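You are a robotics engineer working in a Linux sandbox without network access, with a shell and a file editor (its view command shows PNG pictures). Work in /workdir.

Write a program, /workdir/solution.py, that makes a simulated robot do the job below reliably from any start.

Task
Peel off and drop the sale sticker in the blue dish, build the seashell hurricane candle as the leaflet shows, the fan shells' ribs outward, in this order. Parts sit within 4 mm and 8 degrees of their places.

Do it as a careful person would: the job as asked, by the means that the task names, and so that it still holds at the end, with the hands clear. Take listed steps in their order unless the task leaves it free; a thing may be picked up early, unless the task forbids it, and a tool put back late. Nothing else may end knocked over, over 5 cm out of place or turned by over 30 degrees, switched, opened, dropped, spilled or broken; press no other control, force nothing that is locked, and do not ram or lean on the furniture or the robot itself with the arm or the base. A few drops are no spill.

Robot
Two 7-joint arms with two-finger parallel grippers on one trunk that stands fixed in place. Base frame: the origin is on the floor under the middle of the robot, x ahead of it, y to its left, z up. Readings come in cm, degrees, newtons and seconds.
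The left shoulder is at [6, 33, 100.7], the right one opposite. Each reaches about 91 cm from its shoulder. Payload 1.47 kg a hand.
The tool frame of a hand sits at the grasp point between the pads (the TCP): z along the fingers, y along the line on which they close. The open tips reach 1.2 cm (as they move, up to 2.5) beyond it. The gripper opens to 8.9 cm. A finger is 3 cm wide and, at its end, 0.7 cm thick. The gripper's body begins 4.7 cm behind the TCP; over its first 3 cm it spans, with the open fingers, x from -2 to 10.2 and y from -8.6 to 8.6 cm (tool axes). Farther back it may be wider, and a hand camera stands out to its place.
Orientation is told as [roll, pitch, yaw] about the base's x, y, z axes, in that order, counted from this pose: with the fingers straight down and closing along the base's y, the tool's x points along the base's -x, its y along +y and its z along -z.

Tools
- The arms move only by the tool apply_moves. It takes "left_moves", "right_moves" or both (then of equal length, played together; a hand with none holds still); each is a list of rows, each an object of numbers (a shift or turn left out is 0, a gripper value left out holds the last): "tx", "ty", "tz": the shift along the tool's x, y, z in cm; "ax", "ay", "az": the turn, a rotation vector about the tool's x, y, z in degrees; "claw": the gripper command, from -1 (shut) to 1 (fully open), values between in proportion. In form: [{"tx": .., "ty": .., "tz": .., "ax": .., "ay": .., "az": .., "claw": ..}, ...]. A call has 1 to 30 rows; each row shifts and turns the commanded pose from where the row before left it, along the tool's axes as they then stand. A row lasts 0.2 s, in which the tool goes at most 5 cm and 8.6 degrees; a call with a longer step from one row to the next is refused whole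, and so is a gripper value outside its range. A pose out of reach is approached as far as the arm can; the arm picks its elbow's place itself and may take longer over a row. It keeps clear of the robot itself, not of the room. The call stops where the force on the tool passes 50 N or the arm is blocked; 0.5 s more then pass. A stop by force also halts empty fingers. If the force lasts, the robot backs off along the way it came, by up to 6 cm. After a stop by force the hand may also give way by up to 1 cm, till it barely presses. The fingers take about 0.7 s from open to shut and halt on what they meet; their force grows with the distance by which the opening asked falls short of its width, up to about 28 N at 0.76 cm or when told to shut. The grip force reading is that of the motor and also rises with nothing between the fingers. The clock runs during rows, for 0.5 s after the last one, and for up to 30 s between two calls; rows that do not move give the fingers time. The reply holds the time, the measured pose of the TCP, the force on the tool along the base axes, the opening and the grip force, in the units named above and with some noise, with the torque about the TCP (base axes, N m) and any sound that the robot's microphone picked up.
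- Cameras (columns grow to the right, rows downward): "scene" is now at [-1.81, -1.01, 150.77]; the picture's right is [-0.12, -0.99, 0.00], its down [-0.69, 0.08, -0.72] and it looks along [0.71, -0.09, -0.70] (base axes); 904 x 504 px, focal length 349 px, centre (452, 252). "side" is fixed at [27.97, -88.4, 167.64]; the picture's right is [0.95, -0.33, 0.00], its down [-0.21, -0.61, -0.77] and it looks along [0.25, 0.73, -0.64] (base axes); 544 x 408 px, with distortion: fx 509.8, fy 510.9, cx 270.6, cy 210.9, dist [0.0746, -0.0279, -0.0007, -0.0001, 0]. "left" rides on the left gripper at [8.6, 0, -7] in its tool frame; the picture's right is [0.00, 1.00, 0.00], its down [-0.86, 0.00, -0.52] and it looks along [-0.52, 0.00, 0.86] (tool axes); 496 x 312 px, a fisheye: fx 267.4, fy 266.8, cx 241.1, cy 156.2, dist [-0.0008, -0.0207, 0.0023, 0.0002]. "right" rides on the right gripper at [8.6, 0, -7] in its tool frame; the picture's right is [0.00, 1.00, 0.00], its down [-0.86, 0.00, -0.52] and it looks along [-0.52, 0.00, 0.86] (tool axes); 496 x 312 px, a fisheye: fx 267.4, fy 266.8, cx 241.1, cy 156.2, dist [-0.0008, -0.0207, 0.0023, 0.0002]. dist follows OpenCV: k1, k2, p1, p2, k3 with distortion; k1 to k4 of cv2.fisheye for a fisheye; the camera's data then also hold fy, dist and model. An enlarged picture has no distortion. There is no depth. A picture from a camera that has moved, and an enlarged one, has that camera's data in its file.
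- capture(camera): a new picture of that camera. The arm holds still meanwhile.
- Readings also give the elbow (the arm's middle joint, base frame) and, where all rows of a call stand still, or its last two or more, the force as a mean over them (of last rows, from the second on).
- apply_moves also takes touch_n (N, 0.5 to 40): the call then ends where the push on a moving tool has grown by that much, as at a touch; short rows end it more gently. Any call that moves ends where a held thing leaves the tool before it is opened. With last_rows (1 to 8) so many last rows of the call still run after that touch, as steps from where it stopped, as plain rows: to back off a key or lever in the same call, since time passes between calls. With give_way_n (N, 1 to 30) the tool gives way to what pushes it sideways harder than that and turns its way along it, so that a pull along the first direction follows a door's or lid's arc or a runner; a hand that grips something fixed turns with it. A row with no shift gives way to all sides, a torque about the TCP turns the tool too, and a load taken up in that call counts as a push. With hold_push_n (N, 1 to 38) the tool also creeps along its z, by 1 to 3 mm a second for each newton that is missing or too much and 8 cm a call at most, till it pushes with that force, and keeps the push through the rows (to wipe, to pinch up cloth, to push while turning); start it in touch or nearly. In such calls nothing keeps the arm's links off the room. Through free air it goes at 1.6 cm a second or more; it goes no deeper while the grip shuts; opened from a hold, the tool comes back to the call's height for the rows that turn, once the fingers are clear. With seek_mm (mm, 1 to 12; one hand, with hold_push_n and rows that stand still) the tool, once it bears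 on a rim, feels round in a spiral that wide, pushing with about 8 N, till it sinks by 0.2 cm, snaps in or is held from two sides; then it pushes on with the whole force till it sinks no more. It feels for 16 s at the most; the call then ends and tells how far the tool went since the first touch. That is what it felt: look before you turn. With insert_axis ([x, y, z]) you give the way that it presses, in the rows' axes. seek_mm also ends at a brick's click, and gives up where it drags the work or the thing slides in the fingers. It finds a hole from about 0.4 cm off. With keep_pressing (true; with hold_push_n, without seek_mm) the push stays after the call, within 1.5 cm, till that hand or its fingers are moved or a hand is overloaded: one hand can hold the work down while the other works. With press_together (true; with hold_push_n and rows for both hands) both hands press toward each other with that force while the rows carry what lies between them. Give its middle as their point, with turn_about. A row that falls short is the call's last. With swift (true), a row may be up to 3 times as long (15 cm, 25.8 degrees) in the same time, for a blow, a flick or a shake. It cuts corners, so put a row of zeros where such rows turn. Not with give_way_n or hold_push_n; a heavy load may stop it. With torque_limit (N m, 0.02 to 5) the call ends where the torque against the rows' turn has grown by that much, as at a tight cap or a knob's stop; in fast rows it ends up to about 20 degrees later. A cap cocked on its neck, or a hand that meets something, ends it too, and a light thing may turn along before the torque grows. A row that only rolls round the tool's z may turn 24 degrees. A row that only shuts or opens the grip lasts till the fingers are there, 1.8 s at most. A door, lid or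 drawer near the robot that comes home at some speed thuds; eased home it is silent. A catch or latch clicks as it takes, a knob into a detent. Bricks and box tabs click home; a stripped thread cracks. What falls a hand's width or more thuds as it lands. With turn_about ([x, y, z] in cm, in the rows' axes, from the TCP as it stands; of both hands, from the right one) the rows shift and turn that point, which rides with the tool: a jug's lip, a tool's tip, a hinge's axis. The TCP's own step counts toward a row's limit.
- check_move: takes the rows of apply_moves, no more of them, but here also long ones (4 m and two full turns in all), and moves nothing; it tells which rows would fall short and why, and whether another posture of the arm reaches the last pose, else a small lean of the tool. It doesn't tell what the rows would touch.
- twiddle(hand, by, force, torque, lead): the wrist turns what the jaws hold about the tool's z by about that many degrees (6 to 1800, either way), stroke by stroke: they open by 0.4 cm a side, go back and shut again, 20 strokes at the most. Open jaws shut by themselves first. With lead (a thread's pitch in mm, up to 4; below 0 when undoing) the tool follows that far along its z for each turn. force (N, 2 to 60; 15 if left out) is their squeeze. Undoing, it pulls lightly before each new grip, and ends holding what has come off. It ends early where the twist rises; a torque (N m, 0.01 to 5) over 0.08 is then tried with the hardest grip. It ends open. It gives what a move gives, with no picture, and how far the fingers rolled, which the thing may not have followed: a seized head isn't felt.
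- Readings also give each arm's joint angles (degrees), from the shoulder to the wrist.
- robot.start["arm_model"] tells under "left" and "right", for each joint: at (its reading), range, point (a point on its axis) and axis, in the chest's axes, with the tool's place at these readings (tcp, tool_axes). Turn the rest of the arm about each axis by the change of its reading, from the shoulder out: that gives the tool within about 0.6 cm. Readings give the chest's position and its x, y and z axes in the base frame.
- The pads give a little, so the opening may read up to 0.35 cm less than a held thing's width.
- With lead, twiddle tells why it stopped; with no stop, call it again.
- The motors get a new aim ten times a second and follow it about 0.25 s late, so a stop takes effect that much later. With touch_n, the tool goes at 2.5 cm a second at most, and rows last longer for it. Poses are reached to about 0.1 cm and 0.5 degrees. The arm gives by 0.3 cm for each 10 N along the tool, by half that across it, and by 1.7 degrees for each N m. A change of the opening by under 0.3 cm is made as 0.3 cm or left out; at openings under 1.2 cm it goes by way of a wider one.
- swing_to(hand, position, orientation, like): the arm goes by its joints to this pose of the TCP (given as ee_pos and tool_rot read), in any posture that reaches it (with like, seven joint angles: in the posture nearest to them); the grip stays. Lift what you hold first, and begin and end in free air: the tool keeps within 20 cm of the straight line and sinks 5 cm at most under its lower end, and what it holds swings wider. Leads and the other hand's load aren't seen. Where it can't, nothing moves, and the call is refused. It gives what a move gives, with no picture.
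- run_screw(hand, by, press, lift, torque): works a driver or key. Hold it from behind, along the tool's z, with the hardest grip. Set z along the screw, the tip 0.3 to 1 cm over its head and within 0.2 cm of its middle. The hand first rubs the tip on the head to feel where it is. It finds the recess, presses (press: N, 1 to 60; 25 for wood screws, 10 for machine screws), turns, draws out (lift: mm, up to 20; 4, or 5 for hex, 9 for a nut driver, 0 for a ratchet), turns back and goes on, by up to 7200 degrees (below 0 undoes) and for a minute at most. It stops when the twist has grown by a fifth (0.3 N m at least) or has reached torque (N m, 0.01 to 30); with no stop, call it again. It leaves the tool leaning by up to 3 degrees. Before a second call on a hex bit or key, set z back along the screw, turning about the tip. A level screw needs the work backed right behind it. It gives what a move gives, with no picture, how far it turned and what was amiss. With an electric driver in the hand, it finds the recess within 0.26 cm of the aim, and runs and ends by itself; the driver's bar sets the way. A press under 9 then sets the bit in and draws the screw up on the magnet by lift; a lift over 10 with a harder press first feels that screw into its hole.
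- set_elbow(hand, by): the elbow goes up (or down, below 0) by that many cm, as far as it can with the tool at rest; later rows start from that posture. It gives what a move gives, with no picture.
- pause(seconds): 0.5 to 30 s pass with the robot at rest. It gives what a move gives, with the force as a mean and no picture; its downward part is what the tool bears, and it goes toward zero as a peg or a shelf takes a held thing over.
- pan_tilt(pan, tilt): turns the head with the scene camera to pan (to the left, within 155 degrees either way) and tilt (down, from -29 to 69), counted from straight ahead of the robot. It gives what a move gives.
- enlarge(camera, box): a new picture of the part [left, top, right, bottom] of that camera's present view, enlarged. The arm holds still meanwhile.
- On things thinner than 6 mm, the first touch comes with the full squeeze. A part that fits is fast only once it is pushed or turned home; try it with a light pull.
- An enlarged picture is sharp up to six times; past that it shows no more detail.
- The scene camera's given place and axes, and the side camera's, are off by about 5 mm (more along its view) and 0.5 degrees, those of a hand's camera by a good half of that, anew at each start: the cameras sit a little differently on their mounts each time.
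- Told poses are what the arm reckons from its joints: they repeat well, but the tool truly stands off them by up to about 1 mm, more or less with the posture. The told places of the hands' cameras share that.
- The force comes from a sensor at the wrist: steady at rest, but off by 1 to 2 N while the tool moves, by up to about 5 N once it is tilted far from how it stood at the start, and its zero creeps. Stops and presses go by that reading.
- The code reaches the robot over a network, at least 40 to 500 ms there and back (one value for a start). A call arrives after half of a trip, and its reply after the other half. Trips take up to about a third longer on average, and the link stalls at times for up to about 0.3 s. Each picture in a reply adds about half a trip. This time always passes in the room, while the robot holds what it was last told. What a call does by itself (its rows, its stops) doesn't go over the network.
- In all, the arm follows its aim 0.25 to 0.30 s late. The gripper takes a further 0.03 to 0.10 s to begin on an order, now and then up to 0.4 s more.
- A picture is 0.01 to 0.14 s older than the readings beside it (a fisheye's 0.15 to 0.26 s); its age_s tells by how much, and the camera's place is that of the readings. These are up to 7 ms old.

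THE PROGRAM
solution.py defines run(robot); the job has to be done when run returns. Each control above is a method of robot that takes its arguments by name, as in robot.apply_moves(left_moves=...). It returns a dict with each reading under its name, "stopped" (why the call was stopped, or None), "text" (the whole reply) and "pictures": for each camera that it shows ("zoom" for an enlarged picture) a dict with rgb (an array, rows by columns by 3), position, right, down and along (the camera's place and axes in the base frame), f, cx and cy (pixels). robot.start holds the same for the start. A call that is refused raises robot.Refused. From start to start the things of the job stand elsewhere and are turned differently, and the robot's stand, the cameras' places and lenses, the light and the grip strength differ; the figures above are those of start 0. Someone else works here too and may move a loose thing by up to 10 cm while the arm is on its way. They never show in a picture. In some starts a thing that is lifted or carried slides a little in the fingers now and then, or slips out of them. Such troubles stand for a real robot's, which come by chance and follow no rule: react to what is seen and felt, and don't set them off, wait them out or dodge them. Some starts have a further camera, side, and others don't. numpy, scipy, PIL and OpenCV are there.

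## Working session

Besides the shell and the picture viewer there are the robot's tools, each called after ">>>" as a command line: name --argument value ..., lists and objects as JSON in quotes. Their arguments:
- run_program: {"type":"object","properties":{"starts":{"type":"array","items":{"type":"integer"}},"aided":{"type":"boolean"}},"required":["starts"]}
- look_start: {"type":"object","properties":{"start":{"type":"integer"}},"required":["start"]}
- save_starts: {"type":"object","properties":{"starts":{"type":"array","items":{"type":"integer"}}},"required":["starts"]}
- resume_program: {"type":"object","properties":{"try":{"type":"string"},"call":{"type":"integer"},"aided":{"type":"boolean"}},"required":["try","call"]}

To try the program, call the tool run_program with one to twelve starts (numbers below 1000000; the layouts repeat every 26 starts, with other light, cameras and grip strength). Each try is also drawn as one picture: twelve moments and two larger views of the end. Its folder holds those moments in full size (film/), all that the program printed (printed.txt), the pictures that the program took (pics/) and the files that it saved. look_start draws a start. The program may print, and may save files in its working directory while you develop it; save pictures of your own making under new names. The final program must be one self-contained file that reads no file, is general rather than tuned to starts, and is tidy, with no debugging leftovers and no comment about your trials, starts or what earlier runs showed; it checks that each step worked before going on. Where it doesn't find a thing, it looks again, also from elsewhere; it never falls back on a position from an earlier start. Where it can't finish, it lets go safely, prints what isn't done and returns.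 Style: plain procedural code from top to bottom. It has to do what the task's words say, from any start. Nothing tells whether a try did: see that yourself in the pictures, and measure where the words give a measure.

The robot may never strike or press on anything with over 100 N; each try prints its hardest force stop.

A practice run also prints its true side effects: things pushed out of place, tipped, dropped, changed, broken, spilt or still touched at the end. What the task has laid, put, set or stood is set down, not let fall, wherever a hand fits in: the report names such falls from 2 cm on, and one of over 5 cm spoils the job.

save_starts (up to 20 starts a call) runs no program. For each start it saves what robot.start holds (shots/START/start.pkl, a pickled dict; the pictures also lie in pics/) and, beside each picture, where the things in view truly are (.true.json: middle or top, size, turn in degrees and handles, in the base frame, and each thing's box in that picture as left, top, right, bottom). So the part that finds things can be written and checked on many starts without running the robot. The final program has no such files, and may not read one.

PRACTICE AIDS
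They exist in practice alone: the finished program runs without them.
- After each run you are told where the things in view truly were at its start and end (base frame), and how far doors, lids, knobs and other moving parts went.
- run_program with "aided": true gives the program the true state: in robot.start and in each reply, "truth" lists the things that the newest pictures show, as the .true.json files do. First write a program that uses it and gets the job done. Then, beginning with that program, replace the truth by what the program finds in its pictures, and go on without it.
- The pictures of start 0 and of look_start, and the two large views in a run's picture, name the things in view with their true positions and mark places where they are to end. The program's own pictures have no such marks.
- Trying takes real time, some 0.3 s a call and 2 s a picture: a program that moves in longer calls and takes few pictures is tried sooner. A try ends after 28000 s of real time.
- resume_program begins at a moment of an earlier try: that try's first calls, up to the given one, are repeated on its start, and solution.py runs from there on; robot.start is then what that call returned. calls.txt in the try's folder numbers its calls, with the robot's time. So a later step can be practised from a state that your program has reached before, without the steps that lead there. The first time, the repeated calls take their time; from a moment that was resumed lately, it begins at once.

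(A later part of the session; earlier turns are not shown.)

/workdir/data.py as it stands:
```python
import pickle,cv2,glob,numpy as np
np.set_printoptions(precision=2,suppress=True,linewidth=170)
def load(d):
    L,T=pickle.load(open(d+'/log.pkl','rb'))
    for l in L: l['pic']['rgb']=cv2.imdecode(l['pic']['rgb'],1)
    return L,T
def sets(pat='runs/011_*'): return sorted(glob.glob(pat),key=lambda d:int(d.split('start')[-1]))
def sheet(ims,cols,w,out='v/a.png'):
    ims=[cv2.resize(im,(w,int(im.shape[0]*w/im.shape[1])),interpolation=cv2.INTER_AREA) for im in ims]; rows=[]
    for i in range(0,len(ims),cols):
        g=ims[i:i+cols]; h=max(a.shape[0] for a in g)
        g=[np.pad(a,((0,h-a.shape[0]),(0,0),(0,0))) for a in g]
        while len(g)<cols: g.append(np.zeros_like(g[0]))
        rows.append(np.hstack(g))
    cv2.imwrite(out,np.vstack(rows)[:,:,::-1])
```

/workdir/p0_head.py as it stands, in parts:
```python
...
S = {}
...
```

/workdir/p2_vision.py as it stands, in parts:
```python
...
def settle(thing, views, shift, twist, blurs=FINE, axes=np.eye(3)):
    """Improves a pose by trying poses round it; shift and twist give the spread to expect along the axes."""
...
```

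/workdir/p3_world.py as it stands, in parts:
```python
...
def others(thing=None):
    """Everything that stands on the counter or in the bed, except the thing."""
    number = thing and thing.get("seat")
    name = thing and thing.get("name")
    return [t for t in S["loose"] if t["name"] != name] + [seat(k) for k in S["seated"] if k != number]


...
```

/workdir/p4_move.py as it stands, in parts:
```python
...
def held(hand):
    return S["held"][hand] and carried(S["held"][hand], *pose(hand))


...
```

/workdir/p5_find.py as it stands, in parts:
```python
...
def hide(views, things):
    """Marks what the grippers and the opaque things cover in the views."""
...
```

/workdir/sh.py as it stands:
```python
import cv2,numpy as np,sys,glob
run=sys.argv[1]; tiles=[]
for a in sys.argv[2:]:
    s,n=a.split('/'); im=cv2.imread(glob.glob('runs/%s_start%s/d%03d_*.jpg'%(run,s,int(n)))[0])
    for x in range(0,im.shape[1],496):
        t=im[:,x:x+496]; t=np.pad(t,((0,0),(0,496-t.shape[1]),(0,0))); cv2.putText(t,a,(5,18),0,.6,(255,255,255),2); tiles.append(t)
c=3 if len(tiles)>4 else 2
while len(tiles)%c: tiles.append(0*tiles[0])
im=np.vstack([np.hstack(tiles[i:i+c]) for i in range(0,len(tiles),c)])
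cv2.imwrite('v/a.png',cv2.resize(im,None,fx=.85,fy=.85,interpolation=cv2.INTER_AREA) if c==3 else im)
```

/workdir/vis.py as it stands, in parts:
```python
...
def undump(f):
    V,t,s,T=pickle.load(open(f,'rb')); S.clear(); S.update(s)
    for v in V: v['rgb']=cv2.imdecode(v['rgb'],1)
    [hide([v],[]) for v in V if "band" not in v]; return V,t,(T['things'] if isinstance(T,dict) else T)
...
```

>>> run_program --starts '[8,9,11,13]' --aided true

```text
start 8: the program ran to its end; ended at 1147 s after 718 calls; force stops 0; side effects: none; picture: runs/020_start8/film.png
truly, at the start (base frame, cm): sale sticker middle [49.4, -22.7, 97.9], turned 171.0 degrees; blue dish middle [42.2, 15.2, 93.2], turned -90.0 degrees; wax bed middle [48.8, -11.0, 93.4], turned -90.0 degrees; pink fan shell middle [56.2, 18.5, 94.4], turned -90.0 degrees; brown spiral shell middle [51.1, 21.7, 95.0], turned -141.0 degrees; pink fan shell middle [56.2, 12.9, 94.4], turned -90.0 degrees; brown spiral shell middle [59.8, 10.3, 93.4], turned 24.0 degrees; pink fan shell middle [56.2, 7.3, 94.4], turned -90.0 degrees; brown spiral shell middle [44.4, 8.2, 95.0], turned 12.0 degrees; pink fan shell middle [56.2, 1.7, 94.4], turned -90.0 degrees; brown spiral shell middle [62.9, 5.9, 92.0], turned 91.0 degrees; small glass middle [48.9, -25.7, 95.3], turned 171.0 degrees; tall orange candle middle [41.8, 3.0, 95.9], turned -90.0 degrees; glass chimney middle [54.2, -47.0, 97.8], turned -49.0 degrees; project board middle [48.8, -11.0, 92.1], turned -90.0 degrees; whelk shell middle [66.0, -12.8, 92.3], turned 64.0 degrees
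truly, at the end (base frame, cm): sale sticker middle [42.3, 13.6, 93.5], turned -177.0 degrees; blue dish middle [42.2, 15.2, 93.2], turned -90.0 degrees; wax bed middle [49.3, -11.2, 93.4], turned -90.0 degrees; pink fan shell middle [44.6, -11.2, 95.6], turned -91.0 degrees; brown spiral shell middle [52.6, -8.0, 96.2], turned 172.0 degrees; pink fan shell middle [49.3, -15.9, 95.6], turned 0.0 degrees; brown spiral shell middle [60.3, 10.3, 93.2], turned 26.0 degrees; pink fan shell middle [49.3, -6.5, 95.6], turned 180.0 degrees; brown spiral shell middle [52.5, -14.4, 96.2], turned -19.0 degrees; pink fan shell middle [53.9, -11.2, 95.6], turned 90.0 degrees; brown spiral shell middle [46.0, -8.0, 96.2], turned -170.0 degrees; small glass middle [42.6, -30.9, 95.3], turned -166.0 degrees; tall orange candle middle [41.8, 3.0, 95.9], turned -90.0 degrees; glass chimney middle [54.2, -47.1, 97.8], turned -49.0 degrees; kettle switch middle [40.4, 59.2, 94.8], turned to 0.0 degrees (shut 0.0, open 14.0); wax pouring pitcher middle [49.0, 37.0, 99.1], turned -130.0 degrees
truly, parts that move: kettle switch turns from 0 (shut) to 14 (open) degrees: 0 at the start, 0 to 0 on the way, 0 at the end; kitchen scale tare button slides from 0 (shut) to 2 (open) mm: -0 at the start, -0 to -0 on the way, -0 at the end
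Trouble: the spiral isn't where it was
Trouble: the left hand stopped on its way: the arm fell short
While setting down: the left hand stopped on its way: the arm fell short
Trouble: the glass isn't where it was
Not done: spiral, glass, candle, chimney

start 9: the program ran to its end; ended at 883 s after 535 calls; force stops 0; side effects: none; picture: runs/020_start9/film.png
truly, at the start (base frame, cm): sale sticker middle [48.6, -31.7, 97.9], turned 87.0 degrees; blue dish middle [47.2, 15.2, 93.2], turned -90.0 degrees; wax bed middle [56.0, -12.3, 93.4], turned -67.0 degrees; pink fan shell middle [61.2, 18.5, 94.4], turned -90.0 degrees; brown spiral shell middle [64.0, 24.0, 93.8], turned 14.0 degrees; pink fan shell middle [61.2, 12.9, 94.4], turned -90.0 degrees; brown spiral shell middle [65.2, 2.9, 93.3], turned -88.0 degrees; pink fan shell middle [61.2, 7.3, 94.4], turned -90.0 degrees; brown spiral shell middle [64.8, 8.3, 95.0], turned 101.0 degrees; pink fan shell middle [61.2, 1.7, 94.4], turned -90.0 degrees; brown spiral shell middle [48.0, 23.1, 93.8], turned 74.0 degrees; small glass middle [45.6, -31.5, 95.3], turned 87.0 degrees; tall orange candle middle [47.6, 6.3, 95.9], turned -47.0 degrees; glass chimney middle [57.3, -36.5, 98.2], turned -90.0 degrees; wax pouring pitcher middle [54.0, 37.0, 99.1], turned -130.0 degrees; project board middle [53.8, -11.0, 92.1], turned -90.0 degrees
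truly, at the end (base frame, cm): sale sticker middle [47.3, 13.5, 93.5], turned 178.0 degrees; blue dish middle [47.2, 15.2, 93.2], turned -90.0 degrees; wax bed middle [55.7, -12.4, 93.4], turned -66.0 degrees; pink fan shell middle [53.9, -8.1, 95.6], turned -156.0 degrees; brown spiral shell middle [57.5, -8.1, 96.2], turned -8.0 degrees; pink fan shell middle [51.4, -14.3, 95.6], turned -66.0 degrees; brown spiral shell middle [60.0, -14.0, 96.2], turned -5.0 degrees; pink fan shell middle [60.0, -10.5, 95.6], turned 114.0 degrees; brown spiral shell middle [54.0, -16.6, 96.2], turned 156.0 degrees; pink fan shell middle [57.6, -16.6, 95.6], turned 24.0 degrees; brown spiral shell middle [51.4, -10.7, 96.2], turned 68.0 degrees; small glass middle [55.7, -12.3, 96.5], turned -54.0 degrees; tall orange candle middle [55.9, -12.6, 97.8], turned -99.0 degrees; glass chimney middle [55.7, -12.4, 99.4], turned -82.0 degrees; kettle switch middle [45.4, 59.2, 94.8], turned to 0.0 degrees (shut 0.0, open 14.0); wax pouring pitcher middle [54.0, 37.0, 99.1], turned -130.0 degrees
truly, parts that move: kettle switch turns from 0 (shut) to 14 (open) degrees: 0 at the start, 0 to 0 on the way, 0 at the end; kitchen scale tare button slides from 0 (shut) to 2 (open) mm: -0 at the start, -0 to -0 on the way, -0 at the end; kettle lid turns from 0 (shut) to 82 (open) degrees: -0 at the start, -0 to -0 on the way, -0 at the end
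The hurricane candle is built.

start 11: the program ran to its end; ended at 750 s after 574 calls; force stops 0; side effects: none; picture: runs/020_start11/film.png
truly, at the start (base frame, cm): sale sticker middle [46.9, -26.6, 97.9], turned -126.0 degrees; blue dish middle [52.2, 20.2, 93.2], turned -90.0 degrees; wax bed middle [58.8, -6.0, 93.4], turned -90.0 degrees; pink fan shell middle [66.2, 23.5, 94.4], turned -90.0 degrees; brown spiral shell middle [63.7, 28.2, 93.8], turned -20.0 degrees; pink fan shell middle [66.2, 17.9, 94.4], turned -90.0 degrees; brown spiral shell middle [48.8, 30.3, 92.0], turned 156.0 degrees; pink fan shell middle [66.2, 12.3, 94.4], turned -90.0 degrees; brown spiral shell middle [58.2, 28.2, 93.8], turned 174.0 degrees; pink fan shell middle [66.2, 6.7, 94.4], turned -90.0 degrees; brown spiral shell middle [56.8, 11.6, 95.0], turned -110.0 degrees; small glass middle [49.3, -28.4, 95.3], turned -126.0 degrees; tall orange candle middle [65.0, -23.8, 95.9], turned 82.0 degrees; glass chimney middle [62.0, -35.6, 98.2], turned -5.0 degrees; project board middle [58.8, -6.0, 92.1], turned -90.0 degrees
truly, at the end (base frame, cm): sale sticker middle [52.6, 18.7, 93.5], turned -177.0 degrees; blue dish middle [52.2, 20.2, 93.2], turned -90.0 degrees; wax bed middle [58.8, -6.0, 93.4], turned -90.0 degrees; pink fan shell middle [63.4, -6.0, 95.6], turned 90.0 degrees; brown spiral shell middle [55.5, -9.3, 96.2], turned 26.0 degrees; pink fan shell middle [54.1, -6.1, 95.6], turned -90.0 degrees; brown spiral shell middle [62.0, -9.1, 96.2], turned -153.0 degrees; pink fan shell middle [58.8, -1.3, 95.6], turned -180.0 degrees; brown spiral shell middle [61.9, -2.7, 96.2], turned -140.0 degrees; pink fan shell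 middle [58.8, -10.7, 95.6], turned 1.0 degrees; brown spiral shell middle [55.4, -2.8, 96.2], turned 117.0 degrees; small glass middle [58.7, -5.9, 96.5], turned -45.0 degrees; tall orange candle middle [58.7, -6.1, 97.8], turned -37.0 degrees; glass chimney middle [58.8, -6.0, 99.4], turned -6.0 degrees; kettle switch middle [50.4, 64.2, 94.8], turned to 0.0 degrees (shut 0.0, open 14.0); wax pouring pitcher middle [59.0, 42.0, 99.1], turned -130.0 degrees
truly, parts that move: kettle switch turns from 0 (shut) to 14 (open) degrees: 0 at the start, 0 to 0 on the way, 0 at the end; kitchen scale tare button slides from 0 (shut) to 2 (open) mm: -0 at the start, -0 to -0 on the way, -0 at the end
The hurricane candle is built.

start 13: the program ran to its end; ended at 743 s after 477 calls; force stops 0; side effects: none; picture: runs/020_start13/film.png
truly, at the start (base frame, cm): sale sticker middle [45.7, -14.3, 97.9], turned 160.0 degrees; blue dish middle [42.2, 25.2, 93.2], turned -90.0 degrees; wax bed middle [48.8, -1.0, 93.4], turned -90.0 degrees; pink fan shell middle [56.2, 28.5, 94.4], turned -90.0 degrees; brown spiral shell middle [62.5, 31.4, 93.6], turned 70.0 degrees; pink fan shell middle [56.2, 22.9, 94.4], turned -90.0 degrees; brown spiral shell middle [59.6, 11.6, 95.0], turned -169.0 degrees; pink fan shell middle [56.2, 17.3, 94.4], turned -90.0 degrees; brown spiral shell middle [64.1, 16.7, 93.8], turned -157.0 degrees; pink fan shell middle [56.2, 11.7, 94.4], turned -90.0 degrees; brown spiral shell middle [43.3, 33.8, 93.8], turned 155.0 degrees; small glass middle [44.7, -17.1, 95.3], turned 160.0 degrees; tall orange candle middle [43.1, 15.2, 95.9], turned 174.0 degrees; glass chimney middle [52.7, -35.7, 98.0], turned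 93.0 degrees; project board middle [48.8, -1.0, 92.1], turned -90.0 degrees; wax pouring pitcher middle [49.0, 47.0, 99.1], turned -130.0 degrees
truly, at the end (base frame, cm): sale sticker middle [42.2, 24.3, 92.9], turned 179.0 degrees; blue dish middle [42.2, 25.2, 93.2], turned -90.0 degrees; wax bed middle [49.1, -1.0, 93.4], turned -89.0 degrees; pink fan shell middle [49.2, -5.6, 95.6], turned 1.0 degrees; brown spiral shell middle [62.5, 31.6, 93.6], turned 71.0 degrees; pink fan shell middle [49.0, 3.8, 95.6], turned -179.0 degrees; brown spiral shell middle [52.4, -4.1, 96.2], turned 11.0 degrees; pink fan shell middle [53.8, -0.8, 95.6], turned 91.0 degrees; brown spiral shell middle [52.3, 2.4, 96.2], turned 100.0 degrees; pink fan shell middle [44.3, -1.0, 95.6], turned -88.0 degrees; brown spiral shell middle [46.0, -4.3, 96.2], turned -174.0 degrees; small glass middle [41.3, -14.4, 95.3], turned -164.0 degrees; tall orange candle middle [43.1, 15.2, 95.9], turned 174.0 degrees; glass chimney middle [52.7, -35.7, 98.0], turned 93.0 degrees; wax pouring pitcher middle [49.0, 47.0, 99.1], turned -130.0 degrees; trivet middle [49.0, 47.0, 91.9], turned -90.0 degrees
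truly, parts that move: kitchen scale tare button slides from 0 (shut) to 2 (open) mm: -0 at the start, -0 to -0 on the way, -0 at the end
Trouble: the right hand stopped on its way: stopped in row 5 (right hand): the held thing left the tool; the commanded pose is now the measured one
Trouble: the fingers didn't get round the spiral
Trouble: the wax bed wasn't found
Not done: spiral, glass, candle, chimney
```

```bash
cd /workdir; cat > lg.sh <<'EOF'
#!/bin/bash
# compact log: lg.sh run start
grep -v "  sight\|  held\|  jaws\|calibrate\|lower  True\|in_seat [0-9]* True True\|ELBOW" runs/$1_start$2/log.txt | cut -c1-${3:-190}
EOF
chmod +x lg.sh; ./lg.sh 020 8
```

```text
 117   inspect 0.57 [63.09  5.76 91.93] -> 0.65 0.52 err[-0.08 -0.09 -0.05] t89/89 az -0 #3
 147   inspect 0.51 [ 43.01 -14.94  94.54] -> 0.44 0.40 err[ -1.28 -23.28  -0.32] t99/0 az -57 #4
 147  search di 0.99 [42 15 93] ca 0.77 [42  3 96] ch 0.68 [ 54 -48 100] gl 0.74 [ 49 -26  96] fa 0.53 [56  1 95] fa 0.49 [56  7 95] fa 0.46 [56 18 95] fa 0.43 [56 13 95] sp 0.45 [44  8 95] 
 147 PICK call 59 right glass  [ 49.  -26.   96.2] tilt 0 -> [ 45.95 -14.16 100.4 ] side 180 (0, 5.4, 0, 1.3, 12) cost 3.8
 182 PEEL in the hand left 0.02 0.2 #10
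 191 STICKER in the dish 0.142 #11
 209 PICK call 109 right fan  [56.3  1.5 94.8] tilt 0 -> 0 side 270 (0, 3.1, 0, 0.65, 0) cost -1.1
 230   bed True 0.87 moved [-0.09  0.14] err[ 0.06 -0.02  0.  ] t0/0 yaw-0 #16
 250 PICK call 147 right fan  [56.3  7.1 94.8] tilt 0 -> 1 side 270 (0, 3.1, 0, 0.65, 0) cost -1.0
 285   lower  False high 1.00 z99.33 F[-0.2 -0.3  0. ] z99.29 F[-0.1 -0.3 -0.3]
 286   is_down False high 1.00 err[-0.33 -0.18 -0.1 ] t0/2 yaw-4 #24
 293   lower [ 0.12 -0.    0.  ] False high 0.88 z99.17 F[-0.4  0.1 -0.2] z99.17 F[-0.5  0.2  0. ]
 300   lower [-0.12  0.    0.  ] False high 0.92 z99.30 F[-0.3  0.1  0.1] z99.21 F[ 0.4 -0.1 -0.1]
 307   lower [0.   0.12 0.  ] True high -0.06 z98.23 F[-0.4 -0.2  0.3]
 310   bed True 0.76 moved [0.24 0.02] err[ 0.08 -0.04  0.  ] t0/0 yaw-0 #25
 312 PICK call 203 left fan  [56.3 12.7 94.8] tilt 0 -> 3 side 90 (0, 3.1, 0, 0.65, 0) cost 0.5
 357 PICK call 242 left fan  [56.4 18.4 94.8] tilt 0 -> 2 side 90 (0, 3.1, 0, 0.65, -12) cost 2.7
 388   lower  False high 1.23 z99.47 F[ 0.5 -0.4  0. ] z99.47 F[ 0.6 -0.4  0.2]
 389   is_down False high 1.23 err[-0.37 -0.    0.03] t0/4 yaw1 #36
 396   lower [0.12 0.   0.  ] False high 1.18 z99.45 F[ 0.5 -0.2 -0.2] z99.42 F[ 0.8 -0.5 -0.1]
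 402   lower [-0.12  0.    0.  ] False high 1.25 z99.50 F[ 0.5 -0.4  0. ] z99.49 F[ 0.4 -0.3  0.5]
 408   lower [0.   0.12 0.  ] False high 1.23 z99.47 F[ 0.6 -0.4  0. ] z99.47 F[ 0.6 -0.5  0.1]
 414   lower [-0.   -0.12  0.  ] False high 1.21 z99.45 F[ 0.6 -0.5  0.3] z99.45 F[ 0.6 -0.6  0.3]
 416   is_down False high 1.21 err[-0.35  0.01  0.01] t0/5 yaw1 #37
 434   lower  False high 1.24 z99.48 F[ 0.4 -0.2 -0.1] z99.48 F[ 0.8 -0.6  0.3]
 435   is_down False high 1.24 err[-0.31  0.07  0.04] t0/5 yaw1 #40
 442   lower [0.11 0.11 0.  ] False high 1.21 z99.44 F[ 0.9 -0.6 -0.3] z99.45 F[ 0.7 -0.4 -0.3]
 448   lower [-0.11 -0.11  0.  ] False high 1.25 z99.49 F[ 0.3 -0.7 -0.1] z99.49 F[ 0.7 -0.6  0.2]
 454   lower [-0.11  0.11  0.  ] False high 1.24 z99.48 F[ 0.7 -0.8  0.2] z99.48 F[ 0.5 -0.7  0.2]
 460   lower [ 0.11 -0.11  0.  ] False high 1.19 z99.43 F[ 1.1 -0.3 -0.2] z99.43 F[ 1.  -0.5 -0.3]
 461   is_down False high 1.19 err[-0.31  0.03 -0.01] t0/5 yaw1 #41
 480   lower  False high 1.22 z99.49 F[ 0.6 -0.2  0.1] z99.49 F[ 0.8 -0.4  0. ]
 481   is_down False high 1.22 err[-0.36  0.02  0.02] t0/5 yaw2 #44
 488   lower [0.  0.2 0. ] False high 1.24 z99.52 F[ 0.5 -0.2  0.2] z99.52 F[ 0.7 -0.4  0.2]
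 494   lower [-0.  -0.2  0. ] False high 1.18 z99.47 F[ 0.5 -0.3  0.2] z99.46 F[ 0.8 -0.1  0. ]
 500   lower [-0.2  0.   0. ] False high 1.21 z99.49 F[ 0.5 -0.2  0.2] z99.49 F[ 0.8 -0.6  0.3]
 506   lower [ 0.2 -0.   0. ] False high 1.10 z99.39 F[0.9 0.  0. ] z99.38 F[ 1.  -0.1 -0.2]
 506    SEEK it sank and bears again, or is held from ['e the first touch: [-0.09, -0.01, -1.06]']
 511   is_down True high 0.04 err[-0.36  0.1   0.04] t0/5 yaw2 #45
 515   bed True 0.52 moved [ 0.14 -0.16] err[-0.14 -0.12  0.  ] t0/0 yaw0 #46
 516 PICK call 399 left spiral  [51.1 21.6 95. ] tilt 0 -> 4 side 0 (0, 2.75, 0, 0.8, 0) cost 0.2
 556 PICK call 437 left spiral  [44.4  8.1 95. ] tilt 0 -> 5 side 270 (0, 2.75, 0, 0.8, 0) cost 0.5
 567 TROUBLE RuntimeError: the spiral isn't where it was ['run', 'step', 'transfer', 'pick', 'check']
 671   inspect 0.60 [63.24  5.74 91.95] -> 0.66 0.54 err[-0.09 -0.11 -0.14] t88/88 az -0 #57
 702   inspect 0.50 [ 43.61 -15.21  94.65] -> 0.42 0.38 err[-9.08 -6.91 -1.84] t104/0 az 119 #58
 702  search di 0.72 [43 16 93] ca 0.75 [42  3 96] ch 0.66 [ 54 -48 100] gl 0.75 [ 46 -26  96] sp 0.40 [44  8 95] sp 0.66 [63  6 92] sp 0.42 [ 44 -15  94] [0, 1, 3, 2, 4]
 702 PICK call 500 right spiral  [44.5  8.1 95. ] tilt 0 -> 7 side 75 (0, 2.75, 0, 0.8, 0) cost 0.3
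 725   bed True 0.67 moved [-0.18  0.09] err[ 0.01 -0.01  0.  ] t0/0 yaw-1 #63
 745 PICK call 537 left spiral  [62.9  5.8 91.9] tilt 88 -> [ 41.19 -35.07  92.2 ] side 0 (0, 2.75, 0, 0.55, -84) cost 16.1
 780 TROUBLE RuntimeError: the left hand stopped on its way: the arm fell short ['run', 'step', 'transfer', 'place', 'insert', 'aim_at', 'travel', 'go', 'check']
 902   inspect 0.83 [ 44.98 -36.22  93.49] -> 0.94 0.86 err[ 0.04 -0.18  0.29] t80/81 az -47 #71
 923   inspect 0.51 [ 43.57 -15.26  94.65] -> 0.42 0.40 err[-8.4  -1.24 -1.79] t95/0 az -54 #72
 923  search di 0.74 [43 16 93] ca 0.77 [42  3 96] ch 0.67 [ 54 -48 100] gl 0.74 [ 46 -26  96] sp 0.94 [ 45 -36  93] sp 0.42 [ 44 -16  94] [0, 1, 3, 2, 4, 7]
 923 PICK call 609 right spiral  [ 44.9 -36.3  93.5] tilt 80 -> [53.73  7.92 94.01] side 180 (0, 2.75, 0, 0.55, 72) cost 22.4
1000   inspect 1.00 [51.76  9.9  94.25] -> 0.81 0.69 err[-0.01 -0.06  0.05] t81/81 az 134 #78
1000 PICK call 644 left spiral  [51.7  9.7 94.2] tilt 81 -> [53.22  2.39 93.2 ] side 180 (0, 2.75, 0.7, 0.55, 48) cost 10.1
1060 PICK call 668 left spiral  [53.2  2.4 96. ] tilt 0 -> 5 side 315 (0, 2.75, 0, 0.8, 0) cost 0.4
1081   bed True 0.43 moved [-0.27  0.06] err[-0.15 -0.07  0.  ] t0/0 yaw-0 #84
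1090   bed True 0.35 moved [0.01 0.03] err[-0.13 -0.04  0.  ] t0/0 yaw0 #86
1102 PICK call 706 right glass  [ 45.7 -26.3  96.2] tilt 0 -> [ 53.08 -26.11  92.2 ] side 120 (0, 5.4, 0, 1.3, 0) cost -0.0
1137 TROUBLE RuntimeError: the glass isn't where it was ['run', 'step', 'transfer', 'pick', 'check']
1147 END ['spiral', 'glass', 'candle', 'chimney'] troubles 99 cpu 206
```

```bash
cd /workdir && ./lg.sh 020 13; echo; ./lg.sh 020 9 | grep -v PICK;  echo; ./lg.sh 020 11 | grep -v PICK
```

```text
  38   bed True 0.86 moved [0.3  0.46] err[-0.05 -0.03  0.  ] t0/0 yaw-0 #1
 124   inspect 0.65 [62.61 31.53 93.56] -> 0.77 0.69 err[-0.    0.1   0.04] t66/65 az -5 #4
 124  search di 0.99 [42 25 93] ca 0.84 [43 15 96] ch 0.58 [ 53 -36 100] gl 0.69 [ 45 -17  96] fa 0.71 [56 12 95] fa 0.69 [56 17 95] fa 0.69 [56 23 95] fa 0.68 [56 29 95] sp 0.48 [60 12 95] 
 124 PICK call 47 right glass  [ 44.6 -17.2  96.2] tilt 0 -> [ 45.75  -4.03 100.4 ] side 195 (0, 5.4, 0, 1.3, 12) cost 6.0
 150    STOP row 5 (right hand): the held thing left the tool; the comma [([45.27, -9.91, 106.63], [0.0, -0.6, -0.3])]
 152 TROUBLE RuntimeError: the right hand stopped on its way: stopped in row 5 (right hand): the held thing left the tool; the commanded pose is now the measured one ['run', 'step', 'peel', 
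 260   inspect 0.68 [62.68 31.52 93.5 ] -> 0.76 0.70 err[0.03 0.08 0.01] t66/65 az -5 #11
 260  search di 0.99 [42 25 93] ca 0.85 [43 15 96] ch 0.57 [ 53 -36 100] gl 0.68 [ 45 -18  96] fa 0.72 [56 12 95] fa 0.70 [56 17 95] fa 0.67 [56 23 95] fa 0.66 [56 29 95] sp 0.47 [60 12 95] 
 260 PICK call 104 right glass  [ 45.3 -17.9  96.2] tilt 0 -> [ 45.77  -4.05 100.4 ] side 180 (0, 5.4, 0, 1.3, 24) cost 5.9
 311 PEEL in the hand left 0.00 0.2 #17
 322 STICKER in the dish 0.151 #18
 344 PICK call 159 left fan  [56.3 17.3 94.8] tilt 0 -> 0 side 270 (0, 3.1, 0, 0.65, 0) cost 0.1
 395 PICK call 199 left fan  [56.3 22.9 94.8] tilt 0 -> 1 side 270 (0, 3.1, 0, 0.65, 0) cost -0.8
 440 PICK call 236 left fan  [56.2 28.5 94.8] tilt 0 -> 3 side 90 (0, 3.1, 0, 0.65, 0) cost -0.8
 478   lower  False high 0.96 z99.39 F[-0.3  0.2 -0.8] z99.37 F[-0.3  0.1 -1. ]
 479   is_down False high 0.96 err[-0.18  0.11 -0.14] t0/1 yaw-1 #35
 488   lower [ 0.12 -0.    0.  ] False high 0.90 z99.26 F[-0.4 -0.1 -0.8] z99.29 F[-0.5 -0.1 -0.8]
 496   lower [-0.12  0.    0.  ] True high -0.06 z99.16 F[-0.4  0.2 -0.9]
 500   bed True 0.68 moved [0.18 0.1 ] err[0.08 0.03 0.  ] t0/0 yaw1 #36
 501 PICK call 287 left fan  [56.2 11.7 94.8] tilt 0 -> 2 side 90 (0, 3.1, 0, 0.65, -12) cost 5.9
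 546 PICK call 326 left spiral  [59.7 11.6 95. ] tilt 0 -> 7 side 225 (0, 2.75, 0, 0.8, 0) cost 0.2
 594 PICK call 363 left spiral  [64.2 16.7 93.8] tilt 0 -> 4 side 60 (0, 2.75, 0, 0.8, 0) cost 0.2
 639 PICK call 400 left spiral  [43.3 33.8 93.8] tilt 0 -> 6 side 285 (0, 2.75, 0, 0.8, 0) cost 0.5
 687 PICK call 438 left spiral  [62.5 31.5 93.6] tilt 66 -> [53.22 12.54 93.2 ] side 15 (0, 2.75, -0.7, 0.55, -48) cost 9.6
 700    STOP row 7 (left hand): the force on the tool changed by as much [([62.45, 30.9, 96.06], [-0.2, 0.0, -1.3])]
 706    STOP row 7 (left hand): the force on the tool changed by as much [([62.32, 31.04, 96.01], [-0.2, 0.1, -1.2])]
 714    STOP row 7 (left hand): the force on the tool changed by as much [([62.32, 31.09, 95.93], [-0.2, 0.1, -1.1])]
 721    STOP row 7 (left hand): the force on the tool changed by as much [([62.36, 31.3, 95.88], [-0.6, 0.1, -0.7])]
 724 TROUBLE RuntimeError: the fingers didn't get round the spiral ['run', 'step', 'transfer', 'pick', 'check']
 743 TROUBLE RuntimeError: the wax bed wasn't found ['run', 'step', 'survey', 'check']
 743 END ['spiral', 'glass', 'candle', 'chimney'] troubles 99 cpu 98

  41   bed True 0.93 moved [0.26 0.42] err[ 0.08 -0.02  0.  ] t0/0 yaw1 #1
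 135   inspect 0.58 [64.95  2.91 93.61] -> 0.64 0.55 err[-0.03 -0.03  0.19] t46/47 az -179 #4
 135  search di 0.99 [47 15 93] ca 0.86 [48  6 96] ch 0.72 [ 57 -36 100] gl 0.71 [ 46 -32  96] fa 0.70 [61 18 95] fa 0.67 [61  2 95] fa 0.67 [61 13 95] fa 0.66 [61  7 95] sp 0.55 [48 23 94] 
 207 PEEL in the hand left 0.00 0.21 #10
 220 STICKER in the dish 0.137 #11
 273   bed True 0.84 moved [-0.18 -0.15] err[-0.1  -0.16  0.  ] t0/0 yaw0 #16
 406   lower  False high 1.09 z99.24 F[ 0.8 -0.   0.4] z99.28 F[ 0.9 -0.3  0.9]
 407   is_down False high 1.09 err[-0.02 -0.02 -0.01] t0/4 yaw0 #29
 416   lower [0.12 0.   0.  ] True high 0.04 z98.24 F[ 0.7 -0.5  0.7]
 421   bed True 0.71 moved [-0.16 -0.06] err[-0.04 -0.06  0.  ] t0/0 yaw-1 #30
 519   bed True 0.61 moved [-0.17 -0.11] err[-0.15 -0.15  0.  ] t0/0 yaw0 #39
 692   bed True 0.64 moved [0.13 0.17] err[0.08 0.07 0.  ] t0/0 yaw-1 #55
 882 END [] troubles 0 cpu 71

  34   bed True 0.86 moved [-1.06 -0.11] err[ 0.05 -0.03  0.  ] t0/0 yaw0 #1
 122   inspect 0.62 [48.74 30.41 92.14] -> 0.78 0.67 err[-0.01  0.05 -0.06] t99/98 az 90 #4
 122  search di 0.99 [52 20 93] ca 0.82 [ 65 -24  96] ch 0.67 [ 62 -36 100] gl 0.65 [ 49 -29  96] fa 0.72 [66  7 95] fa 0.69 [66 12 95] fa 0.69 [66 18 95] fa 0.68 [66 23 95] sp 0.58 [57 12 9
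 169 PEEL in the hand left 0.00 0.2 #10
 179 STICKER in the dish 0.130 #11
 548   inspect 1.00 [52.71  6.02 93.25] -> 0.90 0.79 err[-0.01  0.11  0.05] t81/81 az -135 #52
 729   bed True 0.34 moved [0.05 0.03] err[0.04 0.02 0.  ] t0/0 yaw-0 #74
 742   bed True 0.30 moved [0.01 0.04] err[-0.05  0.06  0.  ] t0/0 yaw1 #77
 750 END [] troubles 0 cpu 94
```

```bash
cd /workdir && grep -n "held\|sight\|jaws" runs/020_start8/log.txt | sed -n 9,40p | cut -c1-150; python sh.py 020 8/35 8/36 8/23
```

```text
21: 208   jaws right 6.8 -> 6.85 foot 92.31 err[ 0.11 -0.07  0.11] t0/0 F [0.2, -0.3, -0.2]
23: 216   sight fan 0.70 0.70 moved 0.00 err[ 0.11 -0.21  0.  ] t0/0 yaw1 #14
24: 220   sight fan 0.51 0.51 moved 0.04 err[ 0.12 -0.17  0.  ] t0/0 yaw4 #15
25: 222   jaws right 0 -> 0.76  F [-0.1, -0.1, -0.1]
27: 235   held 0.53 before err[-0.11  0.03 -0.01] t0/0 yaw3 after err[ 0.11  0.12 -0.02] t1/0 yaw2 #17
28: 239   held 0.48 before err[0.17 0.07 0.04] t0/2 yaw2 after err[0.02 0.1  0.03] t1/2 yaw2 #18
30: 247   jaws right 2.2 -> 2.16 foot 93.41 err[-0.15 -0.06  0.01] t0/2 yaw2 F [0.3, -0.5, 0.0]
33: 258   sight fan 0.61 0.61 moved 0.08 err[ 0.13 -0.22  0.  ] t0/0 yaw3 #20
34: 263   sight fan 0.45 0.45 moved 0.17 err[ 0.06 -0.07  0.  ] t0/0 yaw-3 #21
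35: 264   jaws right 0 -> 0.76  F [-0.8, -0.6, 0.1]
36: 275   held 0.55 before err[-0.02  0.15  0.14] t0/2 yaw-5 after err[-0.11  0.28  0.11] t0/2 yaw-5 #22
37: 279   held 0.59 before err[-0.07  0.17  0.02] t1/2 yaw-5 after err[-0.18  0.14  0.04] t1/2 yaw-5 #23
43: 308   jaws right 2.2 -> 2.16 foot 93.34 err[-0.31 -0.2  -0.06] t0/2 yaw-4 F [0.2, -0.5, -0.2]
47: 325   sight fan 0.52 0.52 moved 0.13 err[-0.   -0.24  0.  ] t0/0 yaw-1 #27
48: 329   sight fan 0.50 0.50 moved 0.01 err[ 0.   -0.24  0.  ] t0/0 yaw-1 #28
49: 331   jaws left 0 -> 0.76  F [-0.4, 0.3, -0.2]
50: 341   held 0.47 before err[-0.04  0.02  0.07] t0/2 yaw-1 after err[-0.14 -0.04  0.06] t2/2 yaw-0 #29
51: 346   held 0.45 before err[-0.07 -0.02  0.11] t0/1 yaw-0 after err[-0.12 -0.02  0.12] t1/1 yaw-1 #30
53: 353   jaws left 2.2 -> 2.16 foot 93.37 err[-0.09  0.   -0.03] t0/1 yaw-1 F [-0.3, 0.3, -0.3]
56: 362   sight fan 0.47 0.47 moved 0.21 err[ 0.02 -0.26  0.  ] t0/0 yaw0 #32
57: 367   sight fan 0.52 0.52 moved 0.12 err[-0.01 -0.14  0.  ] t0/0 yaw0 #33
58: 368   jaws left 0 -> 0.71  F [-2.0, 0.3, 0.2]
59: 378   held 0.27 before err[0.04 0.07 0.06] t0/4 yaw1 after err[-0.02 -0.03 -0.03] t2/4 yaw1 #34
60: 382   held 0.36 before err[ 0.05  0.02 -0.03] t0/3 yaw1 after err[-0.    0.34 -0.02] t2/3 yaw2 #35
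68: 424   held 0.38 before err[-0.05  0.3  -0.03] t0/5 yaw2 after err[-0.07  0.28 -0.05] t1/5 yaw1 #38
69: 428   held 0.34 before err[-0.07  0.32 -0.02] t0/5 yaw1 after err[-0.09  0.31 -0.01] t1/5 yaw1 #39
77: 470   held 0.32 before err[-0.07  0.3  -0.07] t1/6 yaw1 after err[-0.04  0.31 -0.07] t1/6 yaw1 #42
78: 474   held 0.30 before err[-0.03  0.35 -0.03] t0/5 yaw2 after err[-0.04  0.35 -0.01] t0/5 yaw2 #43
85: 506    SEEK it sank and bears again, or is held from ['e the first touch: [-0.09, -0.01, -1.06]']
87: 512   jaws left 2.2 -> 2.2 foot 93.44 err[-0.36  0.1   0.04] t0/5 yaw2 F [-0.8, 0.3, -0.2]
91: 524   sight spiral 0.39 0.40 moved 0.27 err[ 0.21 -0.18  0.  ] t0/0 #48
92: 529   sight spiral 0.47 0.47 moved 0.04 err[ 0.2  -0.14  0.  ] t0/0 #49
```

View /workdir/v/a.png

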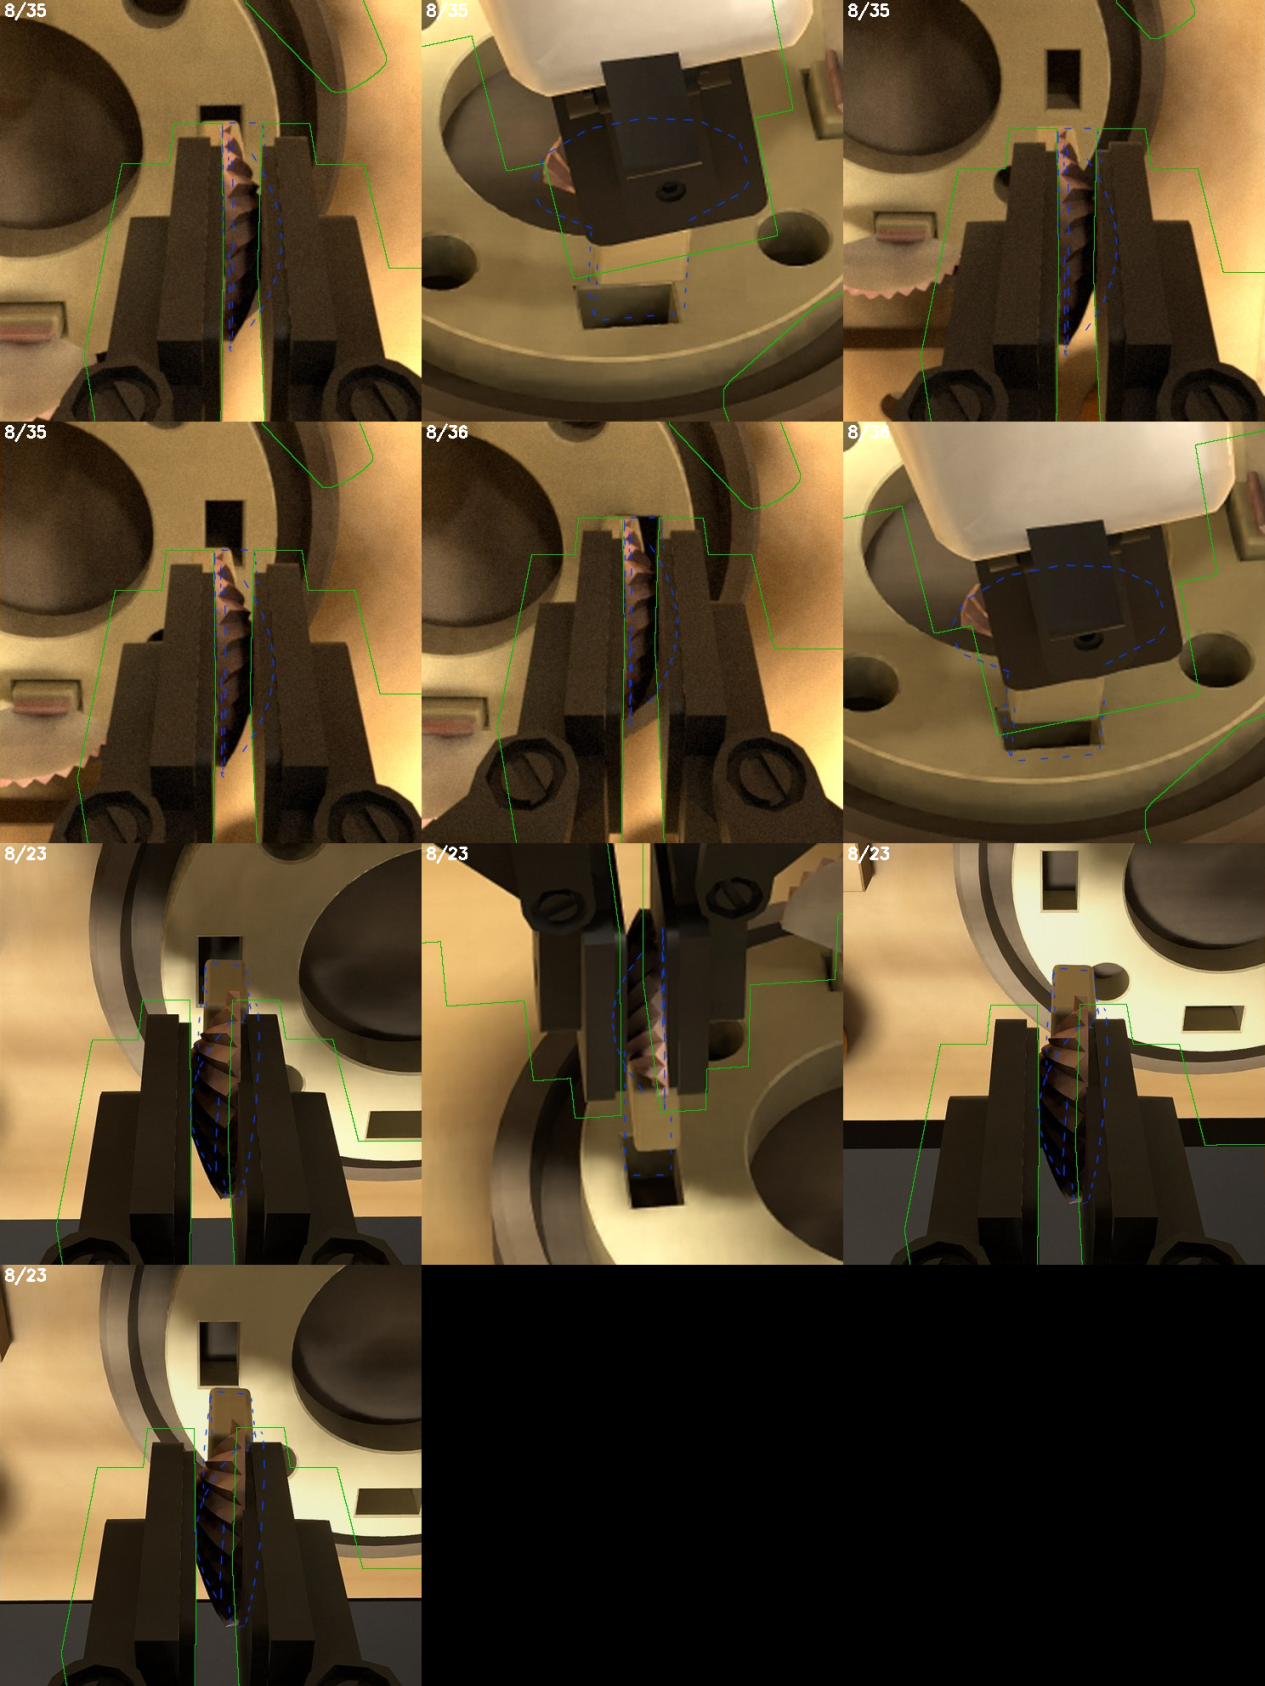

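```bash
cd /workdir && cat > t21.py <<'EOF'
exec(open('vis.py').read())
import sys
for d in sorted(glob.glob('runs/020_start*')+glob.glob('runs/019_start*')):
    out=[]
    for f in sorted(glob.glob(d+'/d*_held.pkl'))[1:14:2]:
        V,(h,t),T=undump(f)
        sv=[v for v in V if v['camera']=='scene']
        if not sv or t['kind']=='glass': continue
        b=settle(S['bed'],hide(sv,others()+[held(h)]),[.3,.3,0],[0,0,0.1])
        out.append('%s%.2f'%((b['p']-S['bed']['p'])[:2],b['score']))
    print(d[5:],S['correction']['scene'],*out)
EOF
python t21.py
```

```text
019_start1 [-0.32 -0.33  0.26 -0.19  0.12 -0.11] [-0.04  0.14]0.36 [-0.08  0.06]0.36 [-0.06  0.13]0.41 [-0.01  0.16]0.59
019_start3 [ 0.04  0.12 -0.46  0.51 -0.08  0.43] [0.07 0.03]0.48 [0.12 0.1 ]0.74 [0.1  0.05]0.53 [0.16 0.13]0.28 [0.05 0.09]0.28 [0.12 0.08]0.21
019_start5 [-0.12  0.08 -1.28  0.07  0.78 -0.02] [ 0.12 -0.09]0.51 [ 0.19 -0.13]0.67 [ 0.14 -0.1 ]0.50
019_start6 [-0.02  0.03 -0.44 -0.06 -0.21 -0.03] [-0.04 -0.03]0.40 [-0. -0.]0.00 [-0.13 -0.12]0.51 [-0.06 -0.04]0.68
020_start11 [ 0.4  -0.05 -0.58 -0.54 -0.14  0.22] [-0.02 -0.02]0.60 [ 0.04 -0.03]0.76 [-0.01 -0.05]0.63 [-0.01 -0.01]0.47 [ 0.04 -0.03]0.47 [ 0.03 -0.02]0.47
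020_start13 [-0.36  0.02 -0.14  0.19 -0.07  0.09] [-0.03 -0.03]0.34 [-0.14 -0.11]0.28 [-0.14 -0.15]0.42 [-0.03 -0.08]0.54 [-0.1  -0.15]0.33 [-0.08 -0.05]0.22
020_start8 [-0.12 -0.07 -1.27  0.04 -0.   -0.1 ] [ 0.1 -0.1]0.39 [ 0.05 -0.11]0.43 [ 0.14 -0.12]0.45 [ 0.26 -0.04]0.64 [0.3  0.01]0.66 [0.3 0. ]0.65
020_start9 [-0.02  0.02  0.2   0.17 -0.31  0.44] [0.15 0.14]0.56 [0.19 0.08]0.65 [0.18 0.1 ]0.43 [ 0.09 -0.02]0.47 [0.21 0.07]0.55 [0.1  0.11]0.37
```

```bash
cd /workdir && tail -32 runs/020_start13/calls.txt | cut -c1-150; ls runs/020_start13/pics | tail -14; grep -n "sight" runs/020_start13/log.txt | tail -5
```

```text
446 704.4 s pause
447 704.7 s enlarge
448 705.0 s enlarge
449 706.3 s apply_moves
450 708.8 s apply_moves
451 710.7 s apply_moves
452 711.9 s pause
453 712.2 s enlarge
454 712.5 s enlarge
455 713.8 s apply_moves
456 716.3 s apply_moves
457 717.4 s apply_moves
458 718.6 s pause
459 718.8 s enlarge
460 719.2 s enlarge
461 720.7 s apply_moves
462 723.1 s apply_moves
463 724.3 s apply_moves
464 726.9 s apply_moves
465 731.9 s apply_moves
466 733.0 s set_elbow
467 733.2 s capture
468 734.6 s pause
469 734.9 s enlarge
470 736.9 s pan_tilt
471 737.1 s capture
472 738.5 s pause
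473 738.8 s enlarge
474 741.1 s pan_tilt
475 741.3 s capture
476 742.7 s pause
477 743.0 s enlarge
498_zoom.json
498_zoom.png
505_scene.json
505_scene.png
507_zoom.json
507_zoom.png
509_scene.json
509_scene.png
511_zoom.json
511_zoom.png
513_scene.json
513_scene.png
515_zoom.json
515_zoom.png
90: 653   sight spiral 0.69 0.69 moved 0.09 err[0.01 0.09 0.  ] t0/0 #54
98: 698   sight spiral 0.46 0.46 moved 0.08 err[0.06 0.03 0.06] t65/65 #58
100: 704   sight spiral 0.46 0.46 moved 0.15 err[ 0.01 -0.03  0.09] t63/63 #59
102: 712   sight spiral 0.53 0.53 moved 0.02 err[ 0.03 -0.04  0.08] t62/62 #60
104: 719   sight spiral 0.52 0.52 moved 0.06 err[ 0.04 -0.01  0.03] t63/62 #61
```

```bash
cd /workdir && python - <<'EOF'
import cv2,numpy as np,glob
d='runs/020_start13/'
a=cv2.imread(d+'pics/505_scene.png'); b=cv2.imread(d+'pics/507_zoom.png'); c=cv2.imread(glob.glob(d+'d059_*.jpg')[0])
c=np.pad(c,((0,8),(0,0),(0,0)))[:,:904]; c=np.pad(c,((0,0),(0,904-c.shape[1]),(0,0)))
im=np.vstack([a,b,c]); cv2.imwrite('v/a.png',im)
EOF
```

```text
(no output)
```

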